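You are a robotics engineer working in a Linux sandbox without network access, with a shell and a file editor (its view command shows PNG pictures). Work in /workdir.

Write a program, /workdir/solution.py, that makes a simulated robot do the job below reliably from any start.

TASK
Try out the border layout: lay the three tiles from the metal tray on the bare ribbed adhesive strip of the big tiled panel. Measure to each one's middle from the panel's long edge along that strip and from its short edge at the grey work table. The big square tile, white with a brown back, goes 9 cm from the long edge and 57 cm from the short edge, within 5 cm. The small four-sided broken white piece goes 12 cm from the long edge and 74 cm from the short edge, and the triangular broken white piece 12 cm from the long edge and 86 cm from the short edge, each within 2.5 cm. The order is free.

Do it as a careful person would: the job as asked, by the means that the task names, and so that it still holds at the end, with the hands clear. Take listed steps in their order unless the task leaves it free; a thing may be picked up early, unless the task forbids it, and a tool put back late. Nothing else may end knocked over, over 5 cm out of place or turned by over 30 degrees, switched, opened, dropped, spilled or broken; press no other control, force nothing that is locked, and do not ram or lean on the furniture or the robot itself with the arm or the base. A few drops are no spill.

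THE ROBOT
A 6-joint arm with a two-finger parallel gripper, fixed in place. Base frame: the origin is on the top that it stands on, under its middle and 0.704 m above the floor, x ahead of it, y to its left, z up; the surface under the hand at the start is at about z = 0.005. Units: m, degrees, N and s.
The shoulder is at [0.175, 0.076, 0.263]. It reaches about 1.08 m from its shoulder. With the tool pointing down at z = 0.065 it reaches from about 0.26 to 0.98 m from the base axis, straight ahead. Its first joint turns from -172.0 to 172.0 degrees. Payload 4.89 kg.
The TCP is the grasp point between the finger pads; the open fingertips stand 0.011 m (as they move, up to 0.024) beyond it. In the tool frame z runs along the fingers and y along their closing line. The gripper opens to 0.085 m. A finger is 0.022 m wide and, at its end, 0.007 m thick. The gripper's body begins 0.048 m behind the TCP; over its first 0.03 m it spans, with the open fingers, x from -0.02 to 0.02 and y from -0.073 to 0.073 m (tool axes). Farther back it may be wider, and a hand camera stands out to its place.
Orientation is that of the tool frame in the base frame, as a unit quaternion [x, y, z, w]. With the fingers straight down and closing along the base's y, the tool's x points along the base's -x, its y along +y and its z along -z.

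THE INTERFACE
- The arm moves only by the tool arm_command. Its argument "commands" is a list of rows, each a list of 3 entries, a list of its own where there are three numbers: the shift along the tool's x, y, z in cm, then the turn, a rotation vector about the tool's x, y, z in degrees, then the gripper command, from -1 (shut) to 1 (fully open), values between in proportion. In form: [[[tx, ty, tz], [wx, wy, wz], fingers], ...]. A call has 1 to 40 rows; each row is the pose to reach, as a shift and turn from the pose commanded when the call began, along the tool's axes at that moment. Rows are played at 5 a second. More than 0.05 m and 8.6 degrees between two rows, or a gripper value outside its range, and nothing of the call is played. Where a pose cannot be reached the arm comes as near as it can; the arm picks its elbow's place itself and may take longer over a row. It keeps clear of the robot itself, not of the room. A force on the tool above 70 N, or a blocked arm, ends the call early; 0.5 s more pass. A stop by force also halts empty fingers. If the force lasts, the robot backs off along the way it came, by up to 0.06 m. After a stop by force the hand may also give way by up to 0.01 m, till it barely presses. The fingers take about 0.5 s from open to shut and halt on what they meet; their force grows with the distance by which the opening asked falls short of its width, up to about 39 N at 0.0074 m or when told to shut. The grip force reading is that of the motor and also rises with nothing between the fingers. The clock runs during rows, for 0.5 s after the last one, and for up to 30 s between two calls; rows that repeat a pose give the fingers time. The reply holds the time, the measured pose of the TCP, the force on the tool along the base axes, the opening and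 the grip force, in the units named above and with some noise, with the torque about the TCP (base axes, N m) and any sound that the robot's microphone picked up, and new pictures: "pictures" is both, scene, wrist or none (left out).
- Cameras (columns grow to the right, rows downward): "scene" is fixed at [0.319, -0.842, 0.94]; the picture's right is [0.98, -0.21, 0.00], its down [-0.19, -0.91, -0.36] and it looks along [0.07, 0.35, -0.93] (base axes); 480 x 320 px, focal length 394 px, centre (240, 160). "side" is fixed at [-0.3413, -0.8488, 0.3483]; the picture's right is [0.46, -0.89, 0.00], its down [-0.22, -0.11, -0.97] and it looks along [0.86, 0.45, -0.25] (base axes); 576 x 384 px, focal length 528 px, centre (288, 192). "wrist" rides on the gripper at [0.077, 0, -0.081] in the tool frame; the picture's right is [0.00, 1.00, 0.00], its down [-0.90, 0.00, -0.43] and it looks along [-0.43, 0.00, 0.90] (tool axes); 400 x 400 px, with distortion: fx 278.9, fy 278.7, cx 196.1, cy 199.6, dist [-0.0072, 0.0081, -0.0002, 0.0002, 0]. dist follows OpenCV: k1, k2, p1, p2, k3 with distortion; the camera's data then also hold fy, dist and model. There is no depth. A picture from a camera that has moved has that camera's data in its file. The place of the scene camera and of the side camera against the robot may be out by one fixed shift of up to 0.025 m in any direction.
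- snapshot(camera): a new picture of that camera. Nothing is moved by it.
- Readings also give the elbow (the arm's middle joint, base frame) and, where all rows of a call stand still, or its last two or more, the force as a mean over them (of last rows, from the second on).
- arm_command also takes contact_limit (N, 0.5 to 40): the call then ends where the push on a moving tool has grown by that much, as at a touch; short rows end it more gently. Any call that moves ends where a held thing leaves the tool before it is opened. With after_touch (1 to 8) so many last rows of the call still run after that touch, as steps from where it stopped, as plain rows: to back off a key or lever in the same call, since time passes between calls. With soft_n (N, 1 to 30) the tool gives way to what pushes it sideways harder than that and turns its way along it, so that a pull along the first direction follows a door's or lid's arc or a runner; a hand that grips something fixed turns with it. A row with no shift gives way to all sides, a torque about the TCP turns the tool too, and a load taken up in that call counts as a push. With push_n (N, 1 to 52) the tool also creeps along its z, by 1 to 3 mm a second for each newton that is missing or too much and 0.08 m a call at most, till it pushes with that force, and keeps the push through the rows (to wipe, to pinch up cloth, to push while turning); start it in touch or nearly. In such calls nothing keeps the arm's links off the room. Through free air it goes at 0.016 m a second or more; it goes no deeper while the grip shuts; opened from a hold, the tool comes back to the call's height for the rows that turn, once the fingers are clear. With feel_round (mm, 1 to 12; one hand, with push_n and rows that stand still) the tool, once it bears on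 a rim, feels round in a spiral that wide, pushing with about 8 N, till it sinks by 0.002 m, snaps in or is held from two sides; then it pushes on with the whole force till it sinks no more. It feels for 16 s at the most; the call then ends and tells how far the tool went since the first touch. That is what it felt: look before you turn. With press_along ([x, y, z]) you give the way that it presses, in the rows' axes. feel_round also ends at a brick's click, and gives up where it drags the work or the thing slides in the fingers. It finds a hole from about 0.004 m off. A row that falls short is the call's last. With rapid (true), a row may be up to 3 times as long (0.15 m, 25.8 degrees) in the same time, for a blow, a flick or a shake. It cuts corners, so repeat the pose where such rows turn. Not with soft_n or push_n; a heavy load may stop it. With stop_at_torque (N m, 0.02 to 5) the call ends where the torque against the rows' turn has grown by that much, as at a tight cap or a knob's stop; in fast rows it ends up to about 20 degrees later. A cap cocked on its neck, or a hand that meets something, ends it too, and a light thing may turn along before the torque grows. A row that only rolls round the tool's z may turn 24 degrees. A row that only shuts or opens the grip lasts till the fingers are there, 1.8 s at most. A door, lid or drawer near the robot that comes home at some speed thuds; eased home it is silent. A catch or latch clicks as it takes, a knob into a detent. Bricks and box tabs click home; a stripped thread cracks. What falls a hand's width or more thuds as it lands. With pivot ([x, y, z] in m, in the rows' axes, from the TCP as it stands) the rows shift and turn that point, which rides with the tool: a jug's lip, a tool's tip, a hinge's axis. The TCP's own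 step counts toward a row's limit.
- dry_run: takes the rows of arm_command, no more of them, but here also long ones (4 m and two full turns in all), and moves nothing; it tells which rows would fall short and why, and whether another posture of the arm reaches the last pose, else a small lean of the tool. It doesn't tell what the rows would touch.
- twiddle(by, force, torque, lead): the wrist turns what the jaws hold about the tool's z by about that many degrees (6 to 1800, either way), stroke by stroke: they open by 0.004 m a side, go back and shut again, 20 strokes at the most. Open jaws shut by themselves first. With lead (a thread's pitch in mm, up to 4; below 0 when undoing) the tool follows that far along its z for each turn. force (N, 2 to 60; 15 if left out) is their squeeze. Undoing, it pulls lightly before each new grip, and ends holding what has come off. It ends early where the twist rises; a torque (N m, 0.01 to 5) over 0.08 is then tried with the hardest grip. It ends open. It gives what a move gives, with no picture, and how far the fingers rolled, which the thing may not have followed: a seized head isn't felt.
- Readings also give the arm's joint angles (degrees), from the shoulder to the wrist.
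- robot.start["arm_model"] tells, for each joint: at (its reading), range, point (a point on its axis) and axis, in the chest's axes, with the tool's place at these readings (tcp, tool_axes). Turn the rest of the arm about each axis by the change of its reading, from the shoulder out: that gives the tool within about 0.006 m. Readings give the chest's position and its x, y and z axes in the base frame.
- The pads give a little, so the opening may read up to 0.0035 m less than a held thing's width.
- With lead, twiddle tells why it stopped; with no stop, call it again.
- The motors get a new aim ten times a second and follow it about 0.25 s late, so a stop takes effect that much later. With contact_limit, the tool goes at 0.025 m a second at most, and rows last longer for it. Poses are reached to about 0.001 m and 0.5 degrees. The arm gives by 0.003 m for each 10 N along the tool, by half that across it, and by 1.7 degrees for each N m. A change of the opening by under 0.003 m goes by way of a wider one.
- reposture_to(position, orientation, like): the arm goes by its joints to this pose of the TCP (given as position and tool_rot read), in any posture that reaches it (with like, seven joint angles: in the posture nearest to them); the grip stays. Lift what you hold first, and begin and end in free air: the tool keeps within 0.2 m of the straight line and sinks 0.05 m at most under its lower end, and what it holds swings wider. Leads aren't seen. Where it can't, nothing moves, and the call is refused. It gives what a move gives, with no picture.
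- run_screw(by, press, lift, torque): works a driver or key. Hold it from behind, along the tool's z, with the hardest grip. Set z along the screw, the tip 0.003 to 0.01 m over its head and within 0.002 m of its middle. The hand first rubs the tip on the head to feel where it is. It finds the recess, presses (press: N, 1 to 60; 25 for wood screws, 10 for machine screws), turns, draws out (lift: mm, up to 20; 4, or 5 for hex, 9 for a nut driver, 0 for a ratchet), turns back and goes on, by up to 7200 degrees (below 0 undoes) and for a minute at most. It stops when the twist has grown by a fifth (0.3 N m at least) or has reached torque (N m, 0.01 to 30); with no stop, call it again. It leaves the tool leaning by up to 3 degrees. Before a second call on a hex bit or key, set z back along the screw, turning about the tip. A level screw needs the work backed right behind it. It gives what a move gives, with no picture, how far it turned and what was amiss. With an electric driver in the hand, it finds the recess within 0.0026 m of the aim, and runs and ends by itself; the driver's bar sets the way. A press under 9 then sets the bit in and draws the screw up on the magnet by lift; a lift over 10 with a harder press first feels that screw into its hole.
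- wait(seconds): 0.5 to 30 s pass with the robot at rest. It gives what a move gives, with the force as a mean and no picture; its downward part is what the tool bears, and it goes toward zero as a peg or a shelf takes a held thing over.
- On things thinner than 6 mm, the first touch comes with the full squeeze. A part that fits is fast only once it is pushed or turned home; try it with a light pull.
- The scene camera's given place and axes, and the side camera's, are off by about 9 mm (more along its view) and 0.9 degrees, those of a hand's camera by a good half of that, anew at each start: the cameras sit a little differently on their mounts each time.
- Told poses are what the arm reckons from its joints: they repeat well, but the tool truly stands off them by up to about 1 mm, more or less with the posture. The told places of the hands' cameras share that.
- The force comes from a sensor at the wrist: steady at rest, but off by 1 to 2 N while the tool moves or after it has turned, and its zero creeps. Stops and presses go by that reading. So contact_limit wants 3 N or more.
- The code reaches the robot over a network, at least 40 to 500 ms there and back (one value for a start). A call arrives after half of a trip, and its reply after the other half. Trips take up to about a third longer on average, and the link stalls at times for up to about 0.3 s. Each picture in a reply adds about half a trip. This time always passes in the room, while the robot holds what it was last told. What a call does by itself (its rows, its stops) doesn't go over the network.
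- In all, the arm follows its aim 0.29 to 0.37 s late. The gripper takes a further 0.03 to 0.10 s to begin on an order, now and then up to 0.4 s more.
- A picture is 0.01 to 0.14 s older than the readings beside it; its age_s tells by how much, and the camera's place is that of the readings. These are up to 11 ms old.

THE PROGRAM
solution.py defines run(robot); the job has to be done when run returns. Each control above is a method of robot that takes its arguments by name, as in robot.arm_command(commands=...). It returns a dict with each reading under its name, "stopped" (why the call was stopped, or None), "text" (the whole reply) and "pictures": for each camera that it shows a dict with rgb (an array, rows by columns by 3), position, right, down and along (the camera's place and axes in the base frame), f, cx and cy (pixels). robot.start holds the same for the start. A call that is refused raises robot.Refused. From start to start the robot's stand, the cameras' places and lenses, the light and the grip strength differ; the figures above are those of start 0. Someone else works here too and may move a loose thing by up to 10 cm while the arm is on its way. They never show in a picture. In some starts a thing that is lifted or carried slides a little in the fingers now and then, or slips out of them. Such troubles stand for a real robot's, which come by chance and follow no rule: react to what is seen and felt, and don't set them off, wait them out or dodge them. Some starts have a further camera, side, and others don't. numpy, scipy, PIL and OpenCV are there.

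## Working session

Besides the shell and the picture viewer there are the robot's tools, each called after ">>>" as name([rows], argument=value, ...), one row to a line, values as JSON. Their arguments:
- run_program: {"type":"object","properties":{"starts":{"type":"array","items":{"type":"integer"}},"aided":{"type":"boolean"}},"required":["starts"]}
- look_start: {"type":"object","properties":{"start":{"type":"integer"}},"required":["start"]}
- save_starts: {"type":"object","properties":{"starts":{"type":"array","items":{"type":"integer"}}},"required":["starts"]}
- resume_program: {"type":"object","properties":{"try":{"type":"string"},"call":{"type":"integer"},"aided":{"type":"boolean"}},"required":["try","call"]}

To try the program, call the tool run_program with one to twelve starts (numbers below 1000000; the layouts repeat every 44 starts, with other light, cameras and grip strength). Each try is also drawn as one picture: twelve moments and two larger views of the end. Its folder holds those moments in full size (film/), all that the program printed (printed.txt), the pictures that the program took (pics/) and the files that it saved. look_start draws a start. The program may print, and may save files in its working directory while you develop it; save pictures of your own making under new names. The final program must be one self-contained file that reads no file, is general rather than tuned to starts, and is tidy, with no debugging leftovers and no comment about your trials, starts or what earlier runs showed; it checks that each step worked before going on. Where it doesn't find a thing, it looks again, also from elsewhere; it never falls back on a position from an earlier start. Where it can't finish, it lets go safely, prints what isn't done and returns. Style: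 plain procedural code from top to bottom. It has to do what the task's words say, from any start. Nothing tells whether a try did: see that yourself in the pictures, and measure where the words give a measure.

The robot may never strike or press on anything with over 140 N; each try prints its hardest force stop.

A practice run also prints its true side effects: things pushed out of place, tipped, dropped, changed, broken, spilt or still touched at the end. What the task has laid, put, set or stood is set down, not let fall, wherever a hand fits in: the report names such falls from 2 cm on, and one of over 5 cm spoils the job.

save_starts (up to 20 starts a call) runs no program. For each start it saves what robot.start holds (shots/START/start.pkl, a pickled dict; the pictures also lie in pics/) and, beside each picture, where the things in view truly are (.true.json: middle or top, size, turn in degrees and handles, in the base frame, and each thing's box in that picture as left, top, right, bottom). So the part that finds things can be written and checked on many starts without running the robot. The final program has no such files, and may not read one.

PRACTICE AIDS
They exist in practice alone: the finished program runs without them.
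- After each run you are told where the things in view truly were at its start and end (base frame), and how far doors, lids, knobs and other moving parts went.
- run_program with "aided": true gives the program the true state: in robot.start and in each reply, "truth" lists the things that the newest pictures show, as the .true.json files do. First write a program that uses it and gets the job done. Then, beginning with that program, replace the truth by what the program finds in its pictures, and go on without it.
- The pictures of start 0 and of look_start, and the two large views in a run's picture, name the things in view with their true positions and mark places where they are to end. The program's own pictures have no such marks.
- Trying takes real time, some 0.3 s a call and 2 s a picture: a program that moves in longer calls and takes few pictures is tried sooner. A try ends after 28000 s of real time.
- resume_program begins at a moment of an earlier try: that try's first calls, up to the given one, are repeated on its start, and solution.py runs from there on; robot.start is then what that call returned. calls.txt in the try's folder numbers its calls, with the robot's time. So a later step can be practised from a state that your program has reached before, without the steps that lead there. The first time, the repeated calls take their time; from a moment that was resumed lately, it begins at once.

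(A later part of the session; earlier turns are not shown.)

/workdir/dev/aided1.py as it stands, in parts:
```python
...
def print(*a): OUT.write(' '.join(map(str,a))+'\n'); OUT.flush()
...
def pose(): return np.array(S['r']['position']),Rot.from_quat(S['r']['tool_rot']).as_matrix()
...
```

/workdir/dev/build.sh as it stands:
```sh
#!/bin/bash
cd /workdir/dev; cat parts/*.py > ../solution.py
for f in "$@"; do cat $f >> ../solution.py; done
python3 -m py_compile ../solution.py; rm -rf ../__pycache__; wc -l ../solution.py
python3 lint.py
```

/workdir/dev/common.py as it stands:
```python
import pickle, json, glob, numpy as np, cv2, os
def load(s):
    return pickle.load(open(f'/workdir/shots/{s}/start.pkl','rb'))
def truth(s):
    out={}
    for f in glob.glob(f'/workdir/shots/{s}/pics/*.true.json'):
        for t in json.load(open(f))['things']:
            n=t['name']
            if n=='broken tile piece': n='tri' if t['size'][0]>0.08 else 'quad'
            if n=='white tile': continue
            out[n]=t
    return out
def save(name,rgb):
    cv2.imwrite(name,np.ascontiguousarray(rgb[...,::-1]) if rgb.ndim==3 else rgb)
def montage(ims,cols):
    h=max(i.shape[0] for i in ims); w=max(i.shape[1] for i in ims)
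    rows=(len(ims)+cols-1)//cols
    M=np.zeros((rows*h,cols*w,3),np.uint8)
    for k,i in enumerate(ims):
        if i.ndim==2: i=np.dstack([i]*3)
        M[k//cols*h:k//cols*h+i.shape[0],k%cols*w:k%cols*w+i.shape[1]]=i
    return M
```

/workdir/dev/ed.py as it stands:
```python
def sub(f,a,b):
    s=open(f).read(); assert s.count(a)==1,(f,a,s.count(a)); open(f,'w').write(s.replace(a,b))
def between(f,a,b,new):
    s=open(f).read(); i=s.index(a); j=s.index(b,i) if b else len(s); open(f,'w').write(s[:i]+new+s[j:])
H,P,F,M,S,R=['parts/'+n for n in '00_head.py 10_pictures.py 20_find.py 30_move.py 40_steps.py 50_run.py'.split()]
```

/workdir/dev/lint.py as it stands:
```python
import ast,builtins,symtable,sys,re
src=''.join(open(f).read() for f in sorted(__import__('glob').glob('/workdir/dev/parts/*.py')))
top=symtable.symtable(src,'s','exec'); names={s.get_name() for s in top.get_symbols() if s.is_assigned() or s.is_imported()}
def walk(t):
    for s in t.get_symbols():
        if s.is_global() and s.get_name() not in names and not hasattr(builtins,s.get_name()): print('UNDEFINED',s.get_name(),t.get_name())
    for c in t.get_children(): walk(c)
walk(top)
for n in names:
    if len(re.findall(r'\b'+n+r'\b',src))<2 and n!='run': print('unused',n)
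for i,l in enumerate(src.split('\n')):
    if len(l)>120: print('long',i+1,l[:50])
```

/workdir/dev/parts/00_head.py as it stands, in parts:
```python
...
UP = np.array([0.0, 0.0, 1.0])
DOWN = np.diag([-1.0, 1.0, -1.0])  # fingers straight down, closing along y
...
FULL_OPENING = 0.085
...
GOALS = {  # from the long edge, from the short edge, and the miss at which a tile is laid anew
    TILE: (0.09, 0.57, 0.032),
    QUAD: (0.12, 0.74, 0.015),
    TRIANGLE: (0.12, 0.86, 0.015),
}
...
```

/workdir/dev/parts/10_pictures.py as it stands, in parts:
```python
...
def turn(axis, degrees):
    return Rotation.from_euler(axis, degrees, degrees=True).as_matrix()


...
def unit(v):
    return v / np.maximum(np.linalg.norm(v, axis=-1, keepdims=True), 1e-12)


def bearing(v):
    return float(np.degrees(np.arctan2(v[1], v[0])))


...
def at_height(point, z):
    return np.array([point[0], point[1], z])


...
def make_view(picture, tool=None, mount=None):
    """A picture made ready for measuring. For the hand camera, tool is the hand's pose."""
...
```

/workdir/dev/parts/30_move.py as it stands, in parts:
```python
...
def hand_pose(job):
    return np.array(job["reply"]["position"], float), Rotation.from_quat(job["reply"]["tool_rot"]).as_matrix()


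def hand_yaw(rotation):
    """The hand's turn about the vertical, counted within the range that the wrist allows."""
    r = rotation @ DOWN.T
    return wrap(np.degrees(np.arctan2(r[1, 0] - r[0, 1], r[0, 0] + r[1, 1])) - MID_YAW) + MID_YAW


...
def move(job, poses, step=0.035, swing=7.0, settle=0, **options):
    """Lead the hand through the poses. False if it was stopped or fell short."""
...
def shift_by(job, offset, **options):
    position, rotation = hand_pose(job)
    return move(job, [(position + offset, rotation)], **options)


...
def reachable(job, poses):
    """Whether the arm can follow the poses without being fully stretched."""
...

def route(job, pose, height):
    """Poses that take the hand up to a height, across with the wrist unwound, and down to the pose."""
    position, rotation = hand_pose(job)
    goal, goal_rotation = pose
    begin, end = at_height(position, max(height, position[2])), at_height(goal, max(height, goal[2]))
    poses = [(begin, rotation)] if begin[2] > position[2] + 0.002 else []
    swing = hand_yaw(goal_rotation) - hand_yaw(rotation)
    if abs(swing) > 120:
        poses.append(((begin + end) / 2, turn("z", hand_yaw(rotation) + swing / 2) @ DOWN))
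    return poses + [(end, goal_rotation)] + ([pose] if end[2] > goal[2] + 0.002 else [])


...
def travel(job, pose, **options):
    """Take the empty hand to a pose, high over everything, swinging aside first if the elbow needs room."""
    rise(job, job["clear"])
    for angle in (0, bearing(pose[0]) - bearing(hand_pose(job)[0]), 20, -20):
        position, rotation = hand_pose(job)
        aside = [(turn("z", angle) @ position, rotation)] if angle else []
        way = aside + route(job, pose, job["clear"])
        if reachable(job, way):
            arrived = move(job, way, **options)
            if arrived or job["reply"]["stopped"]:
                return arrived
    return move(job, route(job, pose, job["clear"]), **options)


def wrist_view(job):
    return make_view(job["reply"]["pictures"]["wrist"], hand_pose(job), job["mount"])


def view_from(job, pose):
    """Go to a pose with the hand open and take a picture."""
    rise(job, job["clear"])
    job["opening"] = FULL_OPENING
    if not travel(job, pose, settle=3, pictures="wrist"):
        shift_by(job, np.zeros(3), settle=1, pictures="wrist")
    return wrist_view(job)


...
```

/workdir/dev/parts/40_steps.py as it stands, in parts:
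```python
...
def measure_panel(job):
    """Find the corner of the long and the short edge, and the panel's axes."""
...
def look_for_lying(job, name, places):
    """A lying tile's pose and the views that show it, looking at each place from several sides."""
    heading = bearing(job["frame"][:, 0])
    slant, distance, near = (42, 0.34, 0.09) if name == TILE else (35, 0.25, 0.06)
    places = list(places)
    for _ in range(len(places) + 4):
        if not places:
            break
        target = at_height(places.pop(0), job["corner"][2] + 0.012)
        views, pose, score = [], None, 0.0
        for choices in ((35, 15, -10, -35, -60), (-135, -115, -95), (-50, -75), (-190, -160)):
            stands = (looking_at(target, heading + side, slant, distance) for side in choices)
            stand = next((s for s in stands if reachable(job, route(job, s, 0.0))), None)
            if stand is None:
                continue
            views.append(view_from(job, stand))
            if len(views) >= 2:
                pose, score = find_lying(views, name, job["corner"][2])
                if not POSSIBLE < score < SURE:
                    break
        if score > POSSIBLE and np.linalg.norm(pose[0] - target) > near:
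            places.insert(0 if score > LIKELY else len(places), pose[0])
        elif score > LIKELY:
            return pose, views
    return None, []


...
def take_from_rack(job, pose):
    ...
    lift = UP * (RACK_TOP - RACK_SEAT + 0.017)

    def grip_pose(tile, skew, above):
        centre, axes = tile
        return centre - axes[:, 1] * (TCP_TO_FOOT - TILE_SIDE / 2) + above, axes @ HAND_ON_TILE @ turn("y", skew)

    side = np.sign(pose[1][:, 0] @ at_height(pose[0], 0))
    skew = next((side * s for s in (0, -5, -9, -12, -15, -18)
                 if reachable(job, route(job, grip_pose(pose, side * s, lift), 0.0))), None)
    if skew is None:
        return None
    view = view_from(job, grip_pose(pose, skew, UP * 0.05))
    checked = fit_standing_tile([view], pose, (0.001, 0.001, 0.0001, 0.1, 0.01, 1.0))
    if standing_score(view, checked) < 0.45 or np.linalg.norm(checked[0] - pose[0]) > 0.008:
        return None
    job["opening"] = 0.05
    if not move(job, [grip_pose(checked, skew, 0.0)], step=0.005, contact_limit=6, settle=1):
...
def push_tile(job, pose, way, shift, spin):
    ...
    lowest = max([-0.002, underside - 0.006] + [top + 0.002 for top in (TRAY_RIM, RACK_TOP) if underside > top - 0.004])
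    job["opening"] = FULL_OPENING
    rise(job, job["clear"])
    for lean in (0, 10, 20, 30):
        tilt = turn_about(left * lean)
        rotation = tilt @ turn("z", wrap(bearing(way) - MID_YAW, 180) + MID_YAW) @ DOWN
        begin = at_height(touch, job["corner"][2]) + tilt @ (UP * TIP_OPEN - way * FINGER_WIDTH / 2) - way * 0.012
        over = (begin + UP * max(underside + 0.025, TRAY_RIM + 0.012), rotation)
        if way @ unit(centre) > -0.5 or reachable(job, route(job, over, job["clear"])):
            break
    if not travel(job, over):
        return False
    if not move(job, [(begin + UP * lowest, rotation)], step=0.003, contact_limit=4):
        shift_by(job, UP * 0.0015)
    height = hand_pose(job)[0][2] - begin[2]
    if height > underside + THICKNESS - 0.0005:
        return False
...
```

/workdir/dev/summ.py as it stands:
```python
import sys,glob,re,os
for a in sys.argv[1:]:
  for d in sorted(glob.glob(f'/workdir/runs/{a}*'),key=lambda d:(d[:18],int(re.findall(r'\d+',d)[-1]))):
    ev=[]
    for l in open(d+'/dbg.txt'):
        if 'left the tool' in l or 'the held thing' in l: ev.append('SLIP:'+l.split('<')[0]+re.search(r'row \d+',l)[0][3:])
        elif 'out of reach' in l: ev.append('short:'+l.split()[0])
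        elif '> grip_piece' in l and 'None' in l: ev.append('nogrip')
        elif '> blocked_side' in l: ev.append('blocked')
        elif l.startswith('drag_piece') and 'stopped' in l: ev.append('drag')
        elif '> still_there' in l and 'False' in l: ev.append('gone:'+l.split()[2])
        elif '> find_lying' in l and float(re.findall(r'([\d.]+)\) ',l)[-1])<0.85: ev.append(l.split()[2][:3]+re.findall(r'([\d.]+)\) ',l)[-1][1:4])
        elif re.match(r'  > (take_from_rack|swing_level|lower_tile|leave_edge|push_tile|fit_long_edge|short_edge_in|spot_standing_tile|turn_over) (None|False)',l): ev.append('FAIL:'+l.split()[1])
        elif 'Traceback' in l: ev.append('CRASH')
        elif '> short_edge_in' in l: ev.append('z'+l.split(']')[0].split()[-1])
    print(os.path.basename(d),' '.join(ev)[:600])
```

```bash
cd /workdir/dev; python3 summ.py 022 023
```

```text
022_start1000 z0.001
022_start1001 z0.0004 blocked gone:triangular nogrip short:rise<bring_home
022_start1002 z0.0014 SLIP:lay_piece 5
022_start1003 z0.0007
022_start1004 z-0.0002
022_start1005 z0.0001 gone:four-sided nogrip blocked drag nogrip
022_start1006 short:rise<view_from short:rise<view_from short:rise<view_from short:rise<view_from short:rise<view_from short:rise<view_from short:rise<view_from short:rise<view_from short:rise<view_from short:rise<view_from short:rise<view_from short:rise<view_from short:rise<view_from short:rise<view_from short:rise<view_from short:rise<view_from short:view_from<measure_long_edge short:rise<view_from short:rise<view_from short:rise<view_from short:rise<view_from short:rise<view_from short:rise<view_from short:rise<view_from short:rise<view_from short:rise<view_from short:rise<view_from short:rise<view_from
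022_start1007 z0.0006
022_start1008 z0.0004 nogrip
022_start1009 z-0.0004
022_start1010 z0.0009 SLIP:lay_piece 10
022_start1011 z0.0004 blocked gone:four-sided nogrip
023_start1012 z-0.
023_start1013 z-0.0015 SLIP:lay_piece 10 blocked drag nogrip blocked drag nogrip
023_start1014 z-0.0001
023_start1015 z0.0004 SLIP:lay_piece 5 SLIP:lay_piece 8
023_start1016 z0.
023_start1017 z0.0003 SLIP:lay_square_tile 9 FAIL:spot_standing_tile SLIP:lay_piece 5
023_start1018 z-0.0005 blocked gone:four-sided nogrip
023_start1019 z-0.0002
023_start1020 z-0.0008
023_start1021 z-0.0018
023_start1022 z0.0001 nogrip
023_start1023 z0.001
```

```bash
cd /workdir/runs; sed 's/F \[.*open [0-9. ]*//' 022_start1006/dbg.txt | cut -c1-210 | awk 'NR<=5 || (NR>=16 && NR<=23)' ; echo ...; sed 's/F \[.*open [0-9. ]*//' 022_start1006/dbg.txt | grep -v "^rise" | cut -c1-210 | head -18; echo; grep -B3 -A4 "^rise.*out of reach" 022_start1001/dbg.txt | sed 's/F \[.*open [0-9. ]*//' | cut -c1-250
```

```text
rise<view_from 1.8 [-0.2103, -0.7468, 0.2501] [-120, 44, 0, 56, 101, 90, -120]  [('out of reach, approached ', "row 1 (row 1: the arm would meet the robot's body; short by 0.005 m and 0.0 degrees)")] 
rise<view_from 3.0 [-0.2103, -0.7468, 0.2498] [-120, 44, 0, 56, 101, 90, -120]  [('out of reach, approached ', "row 1 (row 1: the arm would meet the robot's body; short by 0.011 m and 0.0 degrees)")] 
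rise<view_from 4.3 [-0.2103, -0.7468, 0.2498] [-120, 44, 0, 56, 101, 90, -120]  [('out of reach, approached ', "row 1 (row 1: the arm would meet the robot's body; short by 0.005 m and 0.0 degrees)")] 
rise<view_from 5.6 [-0.2103, -0.7469, 0.2499] [-120, 44, 0, 56, 101, 90, -120]  [('out of reach, approached ', "row 1 (row 1: the arm would meet the robot's body; short by 0.011 m and 0.0 degrees)")] 
rise<view_from 6.8 [-0.2103, -0.7468, 0.2499] [-120, 44, 0, 56, 101, 90, -120]  [('out of reach, approached ', "row 1 (row 1: the arm would meet the robot's body; short by 0.005 m and 0.0 degrees)")] 
rise<view_from 20.8 [-0.2103, -0.7469, 0.2499] [-120, 44, 0, 56, 101, 90, -120]  [('out of reach, approached ', "row 1 (row 1: the arm would meet the robot's body; short by 0.011 m and 0.0 degrees)")] 
   dry reachable<view_from would fall short: row 2, 3, 4, 5, 6, 7, 8, 9, 10, 11, 12, 13, 14, 15, 16 (row 2: the arm would meet the robot's body; short by 0.011 m and 0.0 degrees
   dry reachable<view_from would fall short: row 15, 16, 17, 18, 19, 20, 21, 22 (row 15: the arm would meet the robot's body; short by 0.026 m and 0.0 degrees; another posture o
   dry reachable<view_from would fall short: row 15, 16, 17, 18, 19, 20, 21, 22 (row 15: the arm would meet the robot's body; short by 0.026 m and 0.0 degrees; another posture o
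   dry reachable<view_from would fall short: row 1, 2, 3, 4, 5, 6, 7, 8, 9, 10, 11, 12, 13, 15, 16, 17, 18, 19, 20, 21, 22 (row 1: the arm would meet the robot's body; short by 
view_from<measure_long_edge 23.8 [-0.2103, -0.7468, 0.2498] [-120, 44, 0, 56, 101, 90, -120]  [('out of reach, approached ', "row 1 (row 1: the arm would meet the robot's body; short by 0.005 m and 0.0 degrees)
view_from<measure_long_edge 25.5 [-0.2103, -0.7468, 0.2499] [-120, 44, 0, 56, 101, 90, -120]   pic1
rise<view_from 27.0 [-0.2103, -0.7468, 0.2498] [-120, 44, 0, 56, 101, 90, -120]  [('out of reach, approached ', "row 1 (row 1: the arm would meet the robot's body; short by 0.005 m and 0.0 degrees)")] 
...
   dry reachable<view_from would fall short: row 2, 3, 4, 5, 6, 7, 8, 9, 10, 11, 12, 13, 14, 15, 16 (row 2: the arm would meet the robot's body; short by 0.011 m and 0.0 degrees
   dry reachable<view_from would fall short: row 15, 16, 17, 18, 19, 20, 21, 22 (row 15: the arm would meet the robot's body; short by 0.026 m and 0.0 degrees; another posture o
   dry reachable<view_from would fall short: row 15, 16, 17, 18, 19, 20, 21, 22 (row 15: the arm would meet the robot's body; short by 0.026 m and 0.0 degrees; another posture o
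   dry reachable<view_from would fall short: row 1, 2, 3, 4, 5, 6, 7, 8, 9, 10, 11, 12, 13, 15, 16, 17, 18, 19, 20, 21, 22 (row 1: the arm would meet the robot's body; short by 
view_from<measure_long_edge 23.8 [-0.2103, -0.7468, 0.2498] [-120, 44, 0, 56, 101, 90, -120]  [('out of reach, approached ', "row 1 (row 1: the arm would meet the robot's body; short by 0.005 m and 0.0 degrees)
view_from<measure_long_edge 25.5 [-0.2103, -0.7468, 0.2499] [-120, 44, 0, 56, 101, 90, -120]   pic1
   dry reachable<view_from would fall short: row 2, 3, 4, 5, 6, 7, 8, 9, 10, 11, 12, 13, 14, 15, 16, 17, 18, 19, 20, 21, 22, 23, 24 (row 2: the arm would meet the robot's body; 
   dry reachable<view_from would fall short: row 25, 26, 27, 28, 29, 30, 31, 32, 33, 34, 35, 36 (row 25: the arm would meet the robot's body; short by 0.022 m and 0.0 degrees; a
   dry reachable<view_from would fall short: row 15, 16, 17, 18, 19, 20, 21, 22, 23, 24, 25, 26 (row 15: the arm would meet the robot's body; short by 0.022 m and 0.0 degrees; a
   dry reachable<view_from would fall short: row 1, 2, 3, 4, 5, 6, 7, 8, 9, 10, 11, 12, 13, 15, 16, 17, 18, 19, 20, 21, 22, 23, 24, 25, 26 (row 1: the arm would meet the robot's
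view_from<measure_long_edge 49.1 [-0.2103, -0.7468, 0.2499] [-120, 44, 0, 56, 101, 90, -120]  [('out of reach, approached ', "row 1 (row 1: the arm would meet the robot's body; short by 0.005 m and 0.0 degrees)
view_from<measure_long_edge 50.8 [-0.2103, -0.7469, 0.2498] [-120, 44, 0, 56, 101, 90, -120]   pic3
   dry reachable<view_from would fall short: row 3, 4, 5, 6, 7, 8, 9, 10, 11, 12, 13, 14, 15 (row 3: the arm would meet the robot's body; short by 0.019 m and 0.0 degrees; anoth
   dry reachable<view_from would fall short: row 28, 29, 30, 31, 32, 33, 34, 35, 36, 37, 38, 39, 40 (row 28: the arm would meet the robot's body; short by 0.019 m and 0.0 degree
   dry reachable<view_from would fall short: row 15, 16, 17, 18, 19, 20, 21 (row 15: the arm would meet the robot's body; short by 0.019 m and 0.0 degrees; another posture of th
   dry reachable<view_from would fall short: row 1, 2, 3, 4, 5, 6, 7, 8, 9, 10, 11, 12, 13, 15, 16, 17, 18, 19, 20, 21 (row 1: the arm would meet the robot's body; short by 0.03
view_from<measure_long_edge 75.0 [-0.2103, -0.7469, 0.2499] [-120, 44, 0, 56, 101, 90, -120]  [('out of reach, approached ', "row 1 (row 1: the arm would meet the robot's body; short by 0.005 m and 0.0 degrees)
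view_from<measure_long_edge 76.7 [-0.2103, -0.7468, 0.2498] [-120, 44, 0, 56, 101, 90, -120]   pic5

lay_piece<bring_home 232.6 [0.2653, -0.902, 0.0467] [-86, 85, 0, 7, 92, 90, -87]   
lay_piece<bring_home 237.6 [0.2649, -0.902, 0.023] [-86, 86, 0, 8, 94, 90, -87] stopped in row 22: the force on the tool changed b  
set_grip<lay_piece 239.2 [0.2649, -0.902, 0.023] [-86, 86, 0, 8, 94, 90, -87]   
rise<bring_home 240.9 [0.2647, -0.9002, 0.1037] [-86, 84, 0, 1, 85, 90, -87]  [('out of reach, approached ', 'row 5 (row 5: joint 3 at its end (1 is at the shoulder); short by 0.009 m and 0.0 degrees)')] 
rise<bring_home 242.3 [0.2566, -0.8715, 0.1131] [-86, 68, 0, 31, 100, 90, -88]   
   dry reachable<look_for_lying would fall short: row 3, 4, 5 (row 3: joint 3 at its end (1 is at the shoulder); short by 0.02 m and 8.0 degrees; no clear posture reaches the last po
   dry reachable<look_for_lying would fall short: row 4, 5 (row 4: joint 3 at its end (1 is at the shoulder); short by 0.017 m and 4.0 degrees; no clear posture reaches the last pose
view_from<look_for_lying 244.7 [0.1991, -0.8952, 0.1662] [-94, 66, 0, 30, 98, 73, -84]   pic24
```

```bash
cd /workdir/runs; sed 's/F \[.*open [0-9. ]*//' 022_start1006/dbg.txt | grep -v "^rise" | cut -c1-190 | sed -n 19,36p; cd ../dev; python3 - <<'EOF'
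from common import *
import numpy as np
L=[]
for s in range(60):
    try: d=load(s)
    except Exception as e: continue
    L.append((round(d['joint angles'][0]),s,np.round(d['position'],2).tolist(),np.round(d['elbow'],2).tolist()))
for l in sorted(L)[:10]+sorted(L)[-3:]: print(l)
print(len(L), min(l[2][2] for l in L), max(l[2][2] for l in L))
EOF
```

```text
view_from<measure_long_edge 98.9 [-0.2103, -0.7468, 0.2498] [-120, 44, 0, 56, 101, 90, -120]  [('out of reach, approached ', "row 1 (row 1: the arm would meet the robot's body; short by 0.00
view_from<measure_long_edge 105.6 [-0.1887, -0.7472, 0.2548] [-118, 43, 0, 58, 101, 90, -118]  [('out of reach, approached ', "row 24 (row 24: the arm would meet the robot's body; short by 0
view_from<measure_long_edge 110.6 [0.2196, -0.679, 0.2595] [-88, 30, 0, 79, 109, 90, -88]   pic8
view_from<measure_long_edge 115.6 [0.1483, -0.7581, 0.2585] [-94, 40, 0, 64, 103, 90, -3]   pic9
view_from<measure_long_edge 120.3 [0.0727, -0.6942, 0.2592] [-100, 30, 0, 80, 110, 90, 70]   pic10
  > fit_long_edge (([ 0.1248 -0.7494 -0.0002],[1.     0.0043 0.    ]),[ 0.0036 -0.003  -0.001  -0.3368  0.0698 -0.5489]) 0.2s
view_from<measure_panel 128.0 [0.3198, -0.1282, 0.2566] [-54, -30, 0, 140, 109, 90, -54]   pic11
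  > short_edge_in [ 0.1216  0.0069 -0.0002] 0.0s
view_from<look_for_standing_tile 133.8 [0.5153, -0.6452, 0.3766] [-62, 32, 0, 67, 118, 100, 26]   pic12
  > spot_standing_tile ([ 0.5304 -0.7263  0.1214],R[x0.3 z89.8]) 0.2s
view_from<look_for_standing_tile 138.8 [0.4532, -0.7266, 0.287] [-79, 42, 0, 61, 109, 62, -78]   pic13
  > measure_standing_tile ([ 0.5305 -0.7247  0.1223],R[x0.7 z89.7]) 0.3s
view_from<take_from_rack 142.9 [0.5302, -0.7254, 0.2589] [-66, 58, 0, 30, 88, 90, -67]   pic14
take_from_rack<lay_square_tile 146.6 [0.5295, -0.7247, 0.2098] [-66, 59, 0, 36, 95, 90, -67]   
set_grip<take_from_rack 148.4 [0.5295, -0.7247, 0.2098] [-66, 59, 0, 35, 94, 90, -67]   
set_grip<take_from_rack 150.3 [0.5295, -0.7247, 0.2099] [-66, 59, 0, 35, 94, 90, -66]   
take_from_rack<lay_square_tile 153.0 [0.5297, -0.7245, 0.27] [-66, 59, 0, 26, 85, 90, -67]   
  > take_from_rack 0.0000 0.2s
(-119, 26, [-0.21, -0.75, 0.23], [-0.08, -0.26, 0.56])
(-118, 22, [-0.19, -0.75, 0.34], [-0.07, -0.26, 0.57])
(-118, 34, [-0.19, -0.75, 0.35], [-0.07, -0.26, 0.58])
(-116, 2, [-0.15, -0.76, 0.28], [-0.06, -0.26, 0.57])
(-114, 12, [0.0, -0.46, 0.31], [0.08, 0.02, 0.69])
(-114, 46, [-0.03, -0.53, 0.36], [0.05, -0.04, 0.69])
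(-114, 59, [-0.13, -0.76, 0.28], [-0.05, -0.27, 0.57])
(-113, 4, [-0.12, -0.77, 0.36], [-0.04, -0.27, 0.58])
(-113, 36, [-0.03, -0.56, 0.29], [0.03, -0.08, 0.68])
(-112, 38, [-0.11, -0.77, 0.3], [-0.04, -0.27, 0.58])
(-39, 27, [0.59, -0.26, 0.29], [0.15, -0.06, 0.67])
(-37, 48, [0.52, -0.18, 0.33], [0.06, 0.01, 0.69])
(-32, 53, [0.59, -0.18, 0.36], [0.12, -0.03, 0.68])
60 0.23 0.36
```

```bash
cd /workdir/dev; cat > e1.py <<'EOF'
from ed import *
import re
between(M,'def route(job','def wrist_view','''def route(start, pose, height=0.0):
    """Poses that take the hand from a start up to a height, across with the wrist unwound, and down to the pose."""
    (position, rotation), (goal, goal_rotation) = start, pose
    begin, end = at_height(position, max(height, position[2])), at_height(goal, max(height, goal[2]))
    poses = [(begin, rotation)] if begin[2] > position[2] + 0.003 else []
    swing = hand_yaw(goal_rotation) - hand_yaw(rotation)
    if abs(swing) > 120:
        poses.append(((begin + end) / 2, turn("z", hand_yaw(rotation) + swing / 2) @ DOWN))
    return poses + [(end, goal_rotation)] + ([pose] if end[2] > goal[2] + 0.002 else [])


def rise(job):
    """Take the hand straight up till it is clear, stepping inward or aside where the arm has no more room."""
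    for _ in range(4):
        position, rotation = hand_pose(job)
        if position[2] > job["clear"] - 0.003 or move(job, [(at_height(position, job["clear"]), rotation)], step=0.02):
            return
        for angle in (180, 90, -90):
            if shift_by(job, turn("z", angle) @ unit(at_height(position, 0)) * 0.03 + UP * 0.008, step=0.016):
                break


def travel(job, pose, **options):
    """Take the empty hand to a pose, high over everything, swinging aside first if the elbow needs room."""
    for angle in (0, bearing(pose[0]) - bearing(hand_pose(job)[0]), 20, -20):
        position, rotation = hand_pose(job)
        aside = (turn("z", angle) @ position, rotation)
        way = ([aside] if angle else []) + route(aside, pose, job["clear"])
        if reachable(job, way):
            arrived = move(job, way, **options)
            if arrived or job["reply"]["stopped"]:
                return arrived
    return move(job, route(hand_pose(job), pose, job["clear"]), **options)


''')
for f in (M,S,R):
    s=open(f).read()
    s=s.replace('rise(job, job["clear"])','rise(job)').replace('route(job, s, 0.0)','route(hand_pose(job), s)').replace('route(job, grip_pose(pose, side * s, lift), 0.0)','route(hand_pose(job), grip_pose(pose, side * s, lift))').replace('route(job, over,','route(hand_pose(job), over,')
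    open(f,'w').write(s)
between(M,'def wrist_view','def view_from','')
sub(M,'    return wrist_view(job)','    return make_view(job["reply"]["pictures"]["wrist"], hand_pose(job), job["mount"])')
sub(S,'''    job["opening"] = FULL_OPENING
    rise(job)
    for lean''','''    rise(job)
    job["opening"] = FULL_OPENING
    for lean''')
EOF
python3 e1.py; grep -n "route(\|rise(\|travel(\|wrist_view" parts/*.py | cut -c1-170
cat > panel_tail.py <<'EOF'

def lay_border(job, laid):
    ok=measure_panel(job); laid.update(GOALS); print(ok, job.get("corner"))
EOF
./build.sh debug_tail.py panel_tail.py
```

```text
parts/30_move.py:77:def route(start, pose, height=0.0):
parts/30_move.py:88:def rise(job):
parts/30_move.py:99:def travel(job, pose, **options):
parts/30_move.py:104:        way = ([aside] if angle else []) + route(aside, pose, job["clear"])
parts/30_move.py:109:    return move(job, route(hand_pose(job), pose, job["clear"]), **options)
parts/30_move.py:114:    rise(job)
parts/30_move.py:116:    if not travel(job, pose, settle=3, pictures="wrist"):
parts/40_steps.py:97:            stand = next((s for s in stands if reachable(job, route(hand_pose(job), s))), None)
parts/40_steps.py:157:                 if reachable(job, route(hand_pose(job), grip_pose(pose, side * s, lift)))), None)
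parts/40_steps.py:264:    rise(job)
parts/40_steps.py:271:        if way @ unit(centre) > -0.5 or reachable(job, route(hand_pose(job), over, job["clear"])):
parts/40_steps.py:273:    if not travel(job, over):
parts/50_run.py:27:            rise(job)
parts/50_run.py:74:    rise(job)
1250 ../solution.py
```

>>> save_starts(starts=[300,301,302,303,304,305,306,307,308,309,310,311,312,313,314,315,316,317,318,319])

```text
shots/300: start.pkl, pics/000_scene.true.json, pics/000_wrist.true.json, pics/000_side.true.json
shots/301: start.pkl, pics/000_scene.true.json, pics/000_wrist.true.json, pics/000_side.true.json
shots/302: start.pkl, pics/000_scene.true.json, pics/000_wrist.true.json, pics/000_side.true.json
shots/303: start.pkl, pics/000_scene.true.json, pics/000_wrist.true.json, pics/000_side.true.json
shots/304: start.pkl, pics/000_scene.true.json, pics/000_wrist.true.json, pics/000_side.true.json
shots/305: start.pkl, pics/000_scene.true.json, pics/000_wrist.true.json, pics/000_side.true.json
shots/306: start.pkl, pics/000_scene.true.json, pics/000_wrist.true.json, pics/000_side.true.json
shots/307: start.pkl, pics/000_scene.true.json, pics/000_wrist.true.json, pics/000_side.true.json
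shots/308: start.pkl, pics/000_scene.true.json, pics/000_wrist.true.json, pics/000_side.true.json
shots/309: start.pkl, pics/000_scene.true.json, pics/000_wrist.true.json, pics/000_side.true.json
shots/310: start.pkl, pics/000_scene.true.json, pics/000_wrist.true.json, pics/000_side.true.json
shots/311: start.pkl, pics/000_scene.true.json, pics/000_wrist.true.json, pics/000_side.true.json
shots/312: start.pkl, pics/000_scene.true.json, pics/000_wrist.true.json, pics/000_side.true.json
shots/313: start.pkl, pics/000_scene.true.json, pics/000_wrist.true.json, pics/000_side.true.json
shots/314: start.pkl, pics/000_scene.true.json, pics/000_wrist.true.json, pics/000_side.true.json
shots/315: start.pkl, pics/000_scene.true.json, pics/000_wrist.true.json, pics/000_side.true.json
shots/316: start.pkl, pics/000_scene.true.json, pics/000_wrist.true.json, pics/000_side.true.json
shots/317: start.pkl, pics/000_scene.true.json, pics/000_wrist.true.json, pics/000_side.true.json
shots/318: start.pkl, pics/000_scene.true.json, pics/000_wrist.true.json, pics/000_side.true.json
shots/319: start.pkl, pics/000_scene.true.json, pics/000_wrist.true.json, pics/000_side.true.json
```

```bash
cd /workdir/dev; cat > e1.py <<'EOF'
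from ed import *
sub(M,'''20, -20):
        position, rotation = hand_pose(job)
        aside''','''20, -20):
        rise(job)
        position, rotation = hand_pose(job)
        aside''')
EOF
python3 e1.py; ./build.sh debug_tail.py panel_tail.py; python3 - <<'EOF'
from common import *
import numpy as np
L=[]
for s in list(range(60))+list(range(300,320)):
    d=load(s)
    L.append((round(d['joint angles'][0]),round(d['joint angles'][1]),s,np.round(d['position'],2).tolist()))
print([l for l in sorted(L) if l[0]<-108])
print(sorted((l[3][2],l[2],l[3]) for l in L)[:5])
print(sorted((round(np.hypot(l[3][0]-0.55,l[3][1]+0.72),2),l[2],l[3]) for l in L)[:4])
EOF
```

```text
1251 ../solution.py
[(-119, 45, 26, [-0.21, -0.75, 0.23]), (-118, 43, 22, [-0.19, -0.75, 0.34]), (-118, 43, 34, [-0.19, -0.75, 0.35]), (-116, 43, 2, [-0.15, -0.76, 0.28]), (-114, -4, 12, [0.0, -0.46, 0.31]), (-114, 6, 46, [-0.03, -0.53, 0.36]), (-114, 43, 59, [-0.13, -0.76, 0.28]), (-113, 12, 36, [-0.03, -0.56, 0.29]), (-113, 42, 4, [-0.12, -0.77, 0.36]), (-112, 6, 40, [-0.01, -0.53, 0.32]), (-112, 42, 38, [-0.11, -0.77, 0.3]), (-111, -5, 44, [0.03, -0.45, 0.31]), (-111, 42, 309, [-0.1, -0.77, 0.34]), (-110, 9, 43, [0.01, -0.55, 0.31]), (-110, 13, 311, [-0.0, -0.56, 0.26]), (-109, 8, 14, [0.01, -0.56, 0.35]), (-109, 12, 3, [0.0, -0.56, 0.28]), (-109, 12, 17, [0.01, -0.56, 0.27]), (-109, 13, 8, [-0.0, -0.58, 0.31])]
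[(0.23, 26, [-0.21, -0.75, 0.23]), (0.26, 311, [-0.0, -0.56, 0.26]), (0.26, 316, [0.3, -0.42, 0.26]), (0.27, 17, [0.01, -0.56, 0.27]), (0.27, 18, [0.14, -0.62, 0.27])]
[(np.float64(0.33), 19, [0.27, -0.54, 0.31]), (np.float64(0.33), 20, [0.33, -0.48, 0.34]), (np.float64(0.33), 28, [0.46, -0.4, 0.32]), (np.float64(0.33), 37, [0.28, -0.53, 0.36])]
```

>>> run_program(starts=[1006,26,22,34,12,46,36,44,311], aided=true)

```text
start 1006: the program ran to its end; ended at 31 s after 15 calls; force stops 0; side effects: none; picture: runs/025_start1006/film.png
truly, at the start (base frame, m): square white tile middle [0.53, -0.725, 0.124], turned -99.0 degrees; third border spot on the panel top [0.236, -0.556, 0.005], turned 180.0 degrees; broken tile piece middle [0.537, -0.595, 0.02], turned 180.0 degrees; tiled panel middle [0.972, -1.222, -0.007], turned 180.0 degrees; broken tile piece middle [0.445, -0.583, 0.02], turned 180.0 degrees
truly, at the end (base frame, m): square white tile middle [0.53, -0.725, 0.124], turned -99.0 degrees; third border spot on the panel top [0.236, -0.556, 0.005], turned 180.0 degrees; broken tile piece middle [0.537, -0.595, 0.02], turned 180.0 degrees; tiled panel middle [0.972, -1.222, -0.007], turned 180.0 degrees; broken tile piece middle [0.445, -0.583, 0.02], turned 180.0 degrees; front right corner tile middle [0.491, -0.152, 0.008], turned -180.0 degrees; tiling sponge middle [0.425, 0.12, 0.023]; tile behind the corner tile middle [0.491, -0.354, 0.008], turned -180.0 degrees
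True [0.1242 0.0067 0.0051]

start 26: the program ran to its end; ended at 23 s after 13 calls; force stops 0; side effects: none; picture: runs/025_start26/film.png
truly, at the start (base frame, m): square white tile middle [0.53, -0.725, 0.124], turned -99.0 degrees; third border spot on the panel top [0.236, -0.556, 0.005], turned 180.0 degrees; broken tile piece middle [0.537, -0.595, 0.02], turned 180.0 degrees; tiled panel middle [0.972, -1.222, -0.007], turned 180.0 degrees; broken tile piece middle [0.445, -0.583, 0.02], turned 180.0 degrees
truly, at the end (base frame, m): square white tile middle [0.53, -0.725, 0.124], turned -99.0 degrees; third border spot on the panel top [0.236, -0.556, 0.005], turned 180.0 degrees; broken tile piece middle [0.537, -0.595, 0.02], turned 180.0 degrees; tiled panel middle [0.972, -1.222, -0.007], turned 180.0 degrees; broken tile piece middle [0.445, -0.583, 0.02], turned 180.0 degrees; front right corner tile middle [0.491, -0.152, 0.008], turned -180.0 degrees; tiling sponge middle [0.425, 0.12, 0.023]; tile behind the corner tile middle [0.491, -0.354, 0.008], turned -180.0 degrees
True [0.1246 0.0076 0.0038]

start 22: the program ran to its end; ended at 21 s after 12 calls; force stops 0; side effects: none; picture: runs/025_start22/film.png
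truly, at the start (base frame, m): square white tile middle [0.53, -0.725, 0.124], turned -99.0 degrees; third border spot on the panel top [0.236, -0.556, 0.005], turned 180.0 degrees; broken tile piece middle [0.537, -0.595, 0.02], turned 180.0 degrees; tiled panel middle [0.972, -1.222, -0.007], turned 180.0 degrees; broken tile piece middle [0.445, -0.583, 0.02], turned 180.0 degrees
truly, at the end (base frame, m): square white tile middle [0.53, -0.725, 0.124], turned -99.0 degrees; third border spot on the panel top [0.236, -0.556, 0.005], turned 180.0 degrees; broken tile piece middle [0.537, -0.595, 0.02], turned 180.0 degrees; tiled panel middle [0.972, -1.222, -0.007], turned 180.0 degrees; broken tile piece middle [0.445, -0.583, 0.02], turned 180.0 degrees; front right corner tile middle [0.491, -0.152, 0.008], turned -180.0 degrees; tiling sponge middle [0.425, 0.12, 0.023]; tile behind the corner tile middle [0.491, -0.354, 0.008], turned -180.0 degrees
True [0.1215 0.006  0.0047]

start 34: the program ran to its end; ended at 25 s after 12 calls; force stops 0; side effects: none; picture: runs/025_start34/film.png
truly, at the start (base frame, m): square white tile middle [0.53, -0.725, 0.124], turned -99.0 degrees; third border spot on the panel top [0.236, -0.556, 0.005], turned 180.0 degrees; broken tile piece middle [0.537, -0.595, 0.02], turned 180.0 degrees; tiled panel middle [0.972, -1.222, -0.007], turned 180.0 degrees; broken tile piece middle [0.445, -0.583, 0.02], turned 180.0 degrees
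truly, at the end (base frame, m): square white tile middle [0.53, -0.725, 0.124], turned -99.0 degrees; third border spot on the panel top [0.236, -0.556, 0.005], turned 180.0 degrees; broken tile piece middle [0.537, -0.595, 0.02], turned 180.0 degrees; tiled panel middle [0.972, -1.222, -0.007], turned 180.0 degrees; broken tile piece middle [0.445, -0.583, 0.02], turned 180.0 degrees; front right corner tile middle [0.491, -0.152, 0.008], turned -180.0 degrees; tiling sponge middle [0.425, 0.12, 0.023]; tile behind the corner tile middle [0.491, -0.354, 0.008], turned -180.0 degrees
True [0.1264 0.0084 0.0043]

start 12: the program ran to its end; ended at 24 s after 11 calls; force stops 0; side effects: none; picture: runs/025_start12/film.png
truly, at the start (base frame, m): square white tile middle [0.58, -0.675, 0.124], turned -99.0 degrees; third border spot on the panel top [0.286, -0.506, 0.005], turned -180.0 degrees; broken tile piece middle [0.587, -0.545, 0.02], turned 180.0 degrees; tiled panel middle [1.023, -1.172, -0.007], turned -180.0 degrees; broken tile piece middle [0.495, -0.533, 0.02], turned 180.0 degrees
truly, at the end (base frame, m): square white tile middle [0.58, -0.675, 0.124], turned -99.0 degrees; third border spot on the panel top [0.286, -0.506, 0.005], turned -180.0 degrees; broken tile piece middle [0.587, -0.545, 0.02], turned 180.0 degrees; tiled panel middle [1.023, -1.172, -0.007], turned -180.0 degrees; broken tile piece middle [0.495, -0.533, 0.02], turned 180.0 degrees; front right corner tile middle [0.541, -0.102, 0.008], turned -180.0 degrees; tile behind the corner tile middle [0.541, -0.304, 0.008], turned -180.0 degrees; tiling sponge middle [0.475, 0.17, 0.023]
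True [0.174  0.0575 0.0044]

start 46: the program ran to its end; ended at 22 s after 12 calls; force stops 0; side effects: none; picture: runs/025_start46/film.png
truly, at the start (base frame, m): square white tile middle [0.53, -0.725, 0.124], turned -99.0 degrees; third border spot on the panel top [0.236, -0.556, 0.005], turned -180.0 degrees; broken tile piece middle [0.537, -0.595, 0.02], turned 180.0 degrees; tiled panel middle [0.973, -1.222, -0.007], turned -180.0 degrees; broken tile piece middle [0.445, -0.583, 0.02], turned 180.0 degrees
truly, at the end (base frame, m): square white tile middle [0.53, -0.725, 0.124], turned -99.0 degrees; third border spot on the panel top [0.236, -0.556, 0.005], turned -180.0 degrees; broken tile piece middle [0.537, -0.595, 0.02], turned 180.0 degrees; tiled panel middle [0.973, -1.222, -0.007], turned -180.0 degrees; broken tile piece middle [0.445, -0.583, 0.02], turned 180.0 degrees; front right corner tile middle [0.491, -0.152, 0.008], turned -180.0 degrees; tiling sponge middle [0.425, 0.12, 0.023]; tile behind the corner tile middle [0.491, -0.354, 0.008], turned -180.0 degrees
True [0.122  0.0075 0.0044]

start 36: the program ran to its end; ended at 22 s after 11 calls; force stops 0; side effects: none; picture: runs/025_start36/film.png
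truly, at the start (base frame, m): square white tile middle [0.53, -0.725, 0.124], turned -99.0 degrees; third border spot on the panel top [0.236, -0.556, 0.005], turned 180.0 degrees; broken tile piece middle [0.537, -0.595, 0.02], turned 180.0 degrees; tiled panel middle [0.972, -1.222, -0.007], turned 180.0 degrees; broken tile piece middle [0.445, -0.583, 0.02], turned 180.0 degrees
truly, at the end (base frame, m): square white tile middle [0.53, -0.725, 0.124], turned -99.0 degrees; third border spot on the panel top [0.236, -0.556, 0.005], turned 180.0 degrees; broken tile piece middle [0.537, -0.595, 0.02], turned 180.0 degrees; tiled panel middle [0.972, -1.222, -0.007], turned 180.0 degrees; broken tile piece middle [0.445, -0.583, 0.02], turned 180.0 degrees; front right corner tile middle [0.491, -0.152, 0.008], turned -180.0 degrees; tiling sponge middle [0.425, 0.12, 0.023]; tile behind the corner tile middle [0.491, -0.354, 0.008], turned -180.0 degrees
True [0.1253 0.007  0.005 ]

start 44: the program ran to its end; ended at 23 s after 11 calls; force stops 0; side effects: none; picture: runs/025_start44/film.png
truly, at the start (base frame, m): square white tile middle [0.58, -0.675, 0.124], turned -99.0 degrees; third border spot on the panel top [0.286, -0.506, 0.005], turned -180.0 degrees; broken tile piece middle [0.587, -0.545, 0.02], turned 180.0 degrees; tiled panel middle [1.023, -1.172, -0.007], turned -180.0 degrees; broken tile piece middle [0.495, -0.533, 0.02], turned 180.0 degrees
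truly, at the end (base frame, m): square white tile middle [0.58, -0.675, 0.124], turned -99.0 degrees; third border spot on the panel top [0.286, -0.506, 0.005], turned -180.0 degrees; broken tile piece middle [0.587, -0.545, 0.02], turned 180.0 degrees; tiled panel middle [1.023, -1.172, -0.007], turned -180.0 degrees; broken tile piece middle [0.495, -0.533, 0.02], turned 180.0 degrees; front right corner tile middle [0.541, -0.102, 0.008], turned -180.0 degrees; tile behind the corner tile middle [0.541, -0.304, 0.008], turned -180.0 degrees; tiling sponge middle [0.475, 0.17, 0.023]
True [0.1743 0.0569 0.0044]

start 311: the program ran to its end; ended at 20 s after 11 calls; force stops 0; side effects: none; picture: runs/025_start311/film.png
truly, at the start (base frame, m): square white tile middle [0.58, -0.675, 0.124], turned -99.0 degrees; third border spot on the panel top [0.286, -0.506, 0.005], turned -180.0 degrees; broken tile piece middle [0.587, -0.545, 0.02], turned 180.0 degrees; tiled panel middle [1.023, -1.172, -0.007], turned -180.0 degrees; broken tile piece middle [0.495, -0.533, 0.02], turned 180.0 degrees
truly, at the end (base frame, m): square white tile middle [0.58, -0.675, 0.124], turned -99.0 degrees; third border spot on the panel top [0.286, -0.506, 0.005], turned -180.0 degrees; broken tile piece middle [0.587, -0.545, 0.02], turned 180.0 degrees; tiled panel middle [1.023, -1.172, -0.007], turned -180.0 degrees; broken tile piece middle [0.495, -0.533, 0.02], turned 180.0 degrees; front right corner tile middle [0.541, -0.102, 0.008], turned -180.0 degrees; tile behind the corner tile middle [0.541, -0.304, 0.008], turned -180.0 degrees; tiling sponge middle [0.475, 0.17, 0.023]
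True [0.1741 0.0563 0.0053]
```

```bash
cd /workdir/dev; python3 summ.py 024
```

```text
(no output)
```

```bash
cd /workdir/dev; python3 summ.py 025; for s in 34 22 46; do head -4 ../runs/025_start$s/dbg.txt | sed 's/F \[.*open [0-9. ]*//' | cut -c1-200; done; grep -A22 "lay_square_tile.*left the tool\|lay_square_tile.*held thing" ../runs/023_start1017/dbg.txt | sed 's/ T \[.*open/ open/' | cut -c1-170 | head -24
```

```text
025_start12 z-0.
025_start22 z0.0003
025_start26 z-0.0006
025_start34 z-0.0001
025_start36 z0.0006
025_start44 z0.
025_start46 z-0.
025_start311 z0.0009
025_start1006 short:rise<view_from short:rise<view_from z0.0007
   dry reachable<view_from would fall short: row 1, 2, 3, 4, 5, 6, 7, 8, 9, 10, 11, 12, 13 (row 1: the arm would meet the robot's body; short by 0.019 m and 0.0 degrees; another
view_from<measure_long_edge 4.8 [0.0058, -0.6203, 0.2588] [-107, 21, 0, 93, 114, 90, -107]   pic0
view_from<measure_long_edge 8.1 [0.2208, -0.6201, 0.2593] [-88, 23, 0, 90, 113, 90, -88]   pic1
view_from<measure_long_edge 12.8 [0.1449, -0.6976, 0.2589] [-94, 31, 0, 78, 109, 90, -4]   pic2
   dry reachable<view_from would fall short: row 1, 2, 3, 4, 5, 6, 7, 8, 9, 10, 11, 12, 13 (row 1: the arm would meet the robot's body; short by 0.02 m and 0.0 degrees; another 
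view_from<measure_long_edge 4.0 [0.0163, -0.6196, 0.2588] [-106, 20, 0, 94, 114, 90, -106]   pic0
view_from<measure_long_edge 6.7 [0.2212, -0.6182, 0.2597] [-88, 23, 0, 90, 113, 90, -88]   pic1
view_from<measure_long_edge 10.7 [0.1481, -0.6959, 0.2589] [-94, 31, 0, 78, 108, 90, -4]   pic2
   dry reachable<view_from would fall short: row 6, 7, 8 (row 6: the arm would meet the robot's body; short by 0.013 m and 0.0 degrees; another posture of the arm reaches the la
view_from<measure_long_edge 2.9 [-0.0036, -0.6198, 0.2588] [-108, 21, 0, 94, 114, 90, -108]   pic0
view_from<measure_long_edge 6.0 [0.2251, -0.62, 0.2599] [-87, 23, 0, 90, 112, 90, -87]   pic1
view_from<measure_long_edge 10.3 [0.1426, -0.6968, 0.2593] [-94, 31, 0, 78, 109, 90, -5]   pic2
lay_square_tile<lay_border 49.9 [0.353, -0.7268, 0.2696] F [0.9, -0.4, -0.3] open 0.0 28.5 [-78, 42, 0, 58, 100, 90, -78] stopped in row 9: the held thing left the tool; 
set_grip<leave_tile 51.5 [0.3543, -0.7259, 0.2686] F [0.3, -1.0, -0.7] open 0.02 0.0 [-78, 42, 0, 58, 100, 90, -78]   
leave_tile<lay_square_tile 53.8 [0.3543, -0.7257, 0.319] F [0.8, -0.3, -0.7] open 0.02 0.0 [-78, 41, 0, 52, 94, 90, -78]   
view_from<look_for_standing_tile 58.2 [0.3523, -0.6616, 0.3747] F [0.6, -1.7, 1.4] open 0.0853 0.2 [-75, 21, 0, 83, 125, 95, 14]   pic8
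  > spot_standing_tile None 0.0s
view_from<look_for_standing_tile 60.5 [0.3941, -0.6812, 0.3744] F [0.4, -1.3, 2.1] open 0.0853 0.2 [-72, 26, 0, 75, 122, 96, 17]   pic9
  > spot_standing_tile ([ 0.487  -0.7403  0.1218],R[x6.3 z89.8]) 0.2s
view_from<look_for_standing_tile 65.3 [0.4106, -0.7481, 0.2885] F [-1.0, 0.9, 0.4] open 0.0853 0.1 [-82, 45, 0, 55, 100, 62, -89]   pic10
  > measure_standing_tile ([ 0.4725 -0.728   0.1237],R[x3.3 z82.9]) 7.1s
view_from<take_from_rack 75.4 [0.4796, -0.7378, 0.2591] F [0.7, -0.5, -0.8] open 0.0853 0.1 [-69, 67, 0, 10, 69, 92, -72]   pic11
take_from_rack<lay_square_tile 79.0 [0.4843, -0.7369, 0.2078] F [-0.1, -0.3, 0.3] open 0.0499 0.1 [-69, 65, 0, 23, 80, 92, -69]   
set_grip<take_from_rack 80.6 [0.4843, -0.7369, 0.2078] F [-0.1, -0.1, 0.4] open 0.018 0.1 [-69, 65, 0, 23, 80, 92, -69]   
set_grip<take_from_rack 82.3 [0.4844, -0.7377, 0.208] F [-3.2, 4.2, 0.4] open 0.0081 37.1 [-69, 63, 0, 26, 82, 92, -69]   
take_from_rack<lay_square_tile 84.9 [0.4841, -0.738, 0.2685] F [0.0, 0.9, -5.4] open 0.0075 37.0 [-69, 71, 0, 1, 64, 91, -69]   
  > take_from_rack 0.0000 0.2s
lay_square_tile<lay_border 92.4 [0.0968, -0.6434, 0.0525] F [-2.2, 1.2, -3.8] open 0.0075 36.0 [-119, 60, 0, 78, 66, 30, -74]   
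lower_tile<lay_square_tile 94.5 [0.0972, -0.5623, 0.0456] F [-2.9, 1.6, -3.6] open 0.0075 36.9 [-123, 56, 0, 92, 69, 34, -80]   
lower_tile<lay_square_tile 97.4 [0.0973, -0.5634, 0.0295] F [0.7, -0.6, -4.4] open 0.0075 36.8 [-123, 58, 0, 91, 70, 33, -81] stopped in row 10: the force on the tool cha
lower_tile<lay_square_tile 99.5 [0.0961, -0.5638, 0.014] F [-0.8, 0.2, -2.4] open 0.0075 36.7 [-123, 63, 0, 86, 62, 33, -88]   
lower_tile<lay_square_tile 101.8 [0.096, -0.5636, 0.0087] F [0.0, -1.4, -3.4] open 0.0075 37.1 [-123, 64, 0, 85, 60, 33, -89] stopped in row 8: the force on the tool chan
set_grip<leave_tile 103.4 [0.096, -0.5636, 0.0089] F [0.2, -0.5, -0.4] open 0.02 0.0 [-123, 64, 0, 86, 62, 33, -88]   
leave_tile<lay_square_tile 105.7 [0.0455, -0.564, 0.0097] F [0.6, -0.7, -0.5] open 0.02 0.2 [-127, 65, 0, 81, 59, 37, -88]   
leave_tile<lay_square_tile 111.8 [0.2857, -0.7379, 0.2693] F [3.3, -2.4, -2.0] open 0.02 0.0 [-82, 45, 0, 51, 89, 93, -83]   
```

```bash
cd /workdir/dev; python3 - <<'EOF'
from common import *
import numpy as np
from scipy.spatial.transform import Rotation as Rr
L=[]
for s in list(range(60))+list(range(300,320)):
    d=load(s); p=d['pictures']['wrist']; R=Rr.from_quat(d['tool_rot']).as_matrix()
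    e=(np.array(p['position'])-d['position'])@R; a=np.array(p['along'])@R
    L.append([*e,np.degrees(np.arctan2(-a[0],a[2])),p['f'],p['rgb'].shape[0],p['rgb'].shape[1],'scene' in d['pictures']])
L=np.array(L,float); np.set_printoptions(suppress=True,precision=4); print(L.min(0)); print(L.max(0))
EOF
```

```text
[  0.076   -0.0005  -0.0818  25.3606 278.9    400.     400.       1.    ]
[  0.0784   0.0006  -0.0798  25.5939 278.9    400.     400.       1.    ]
```

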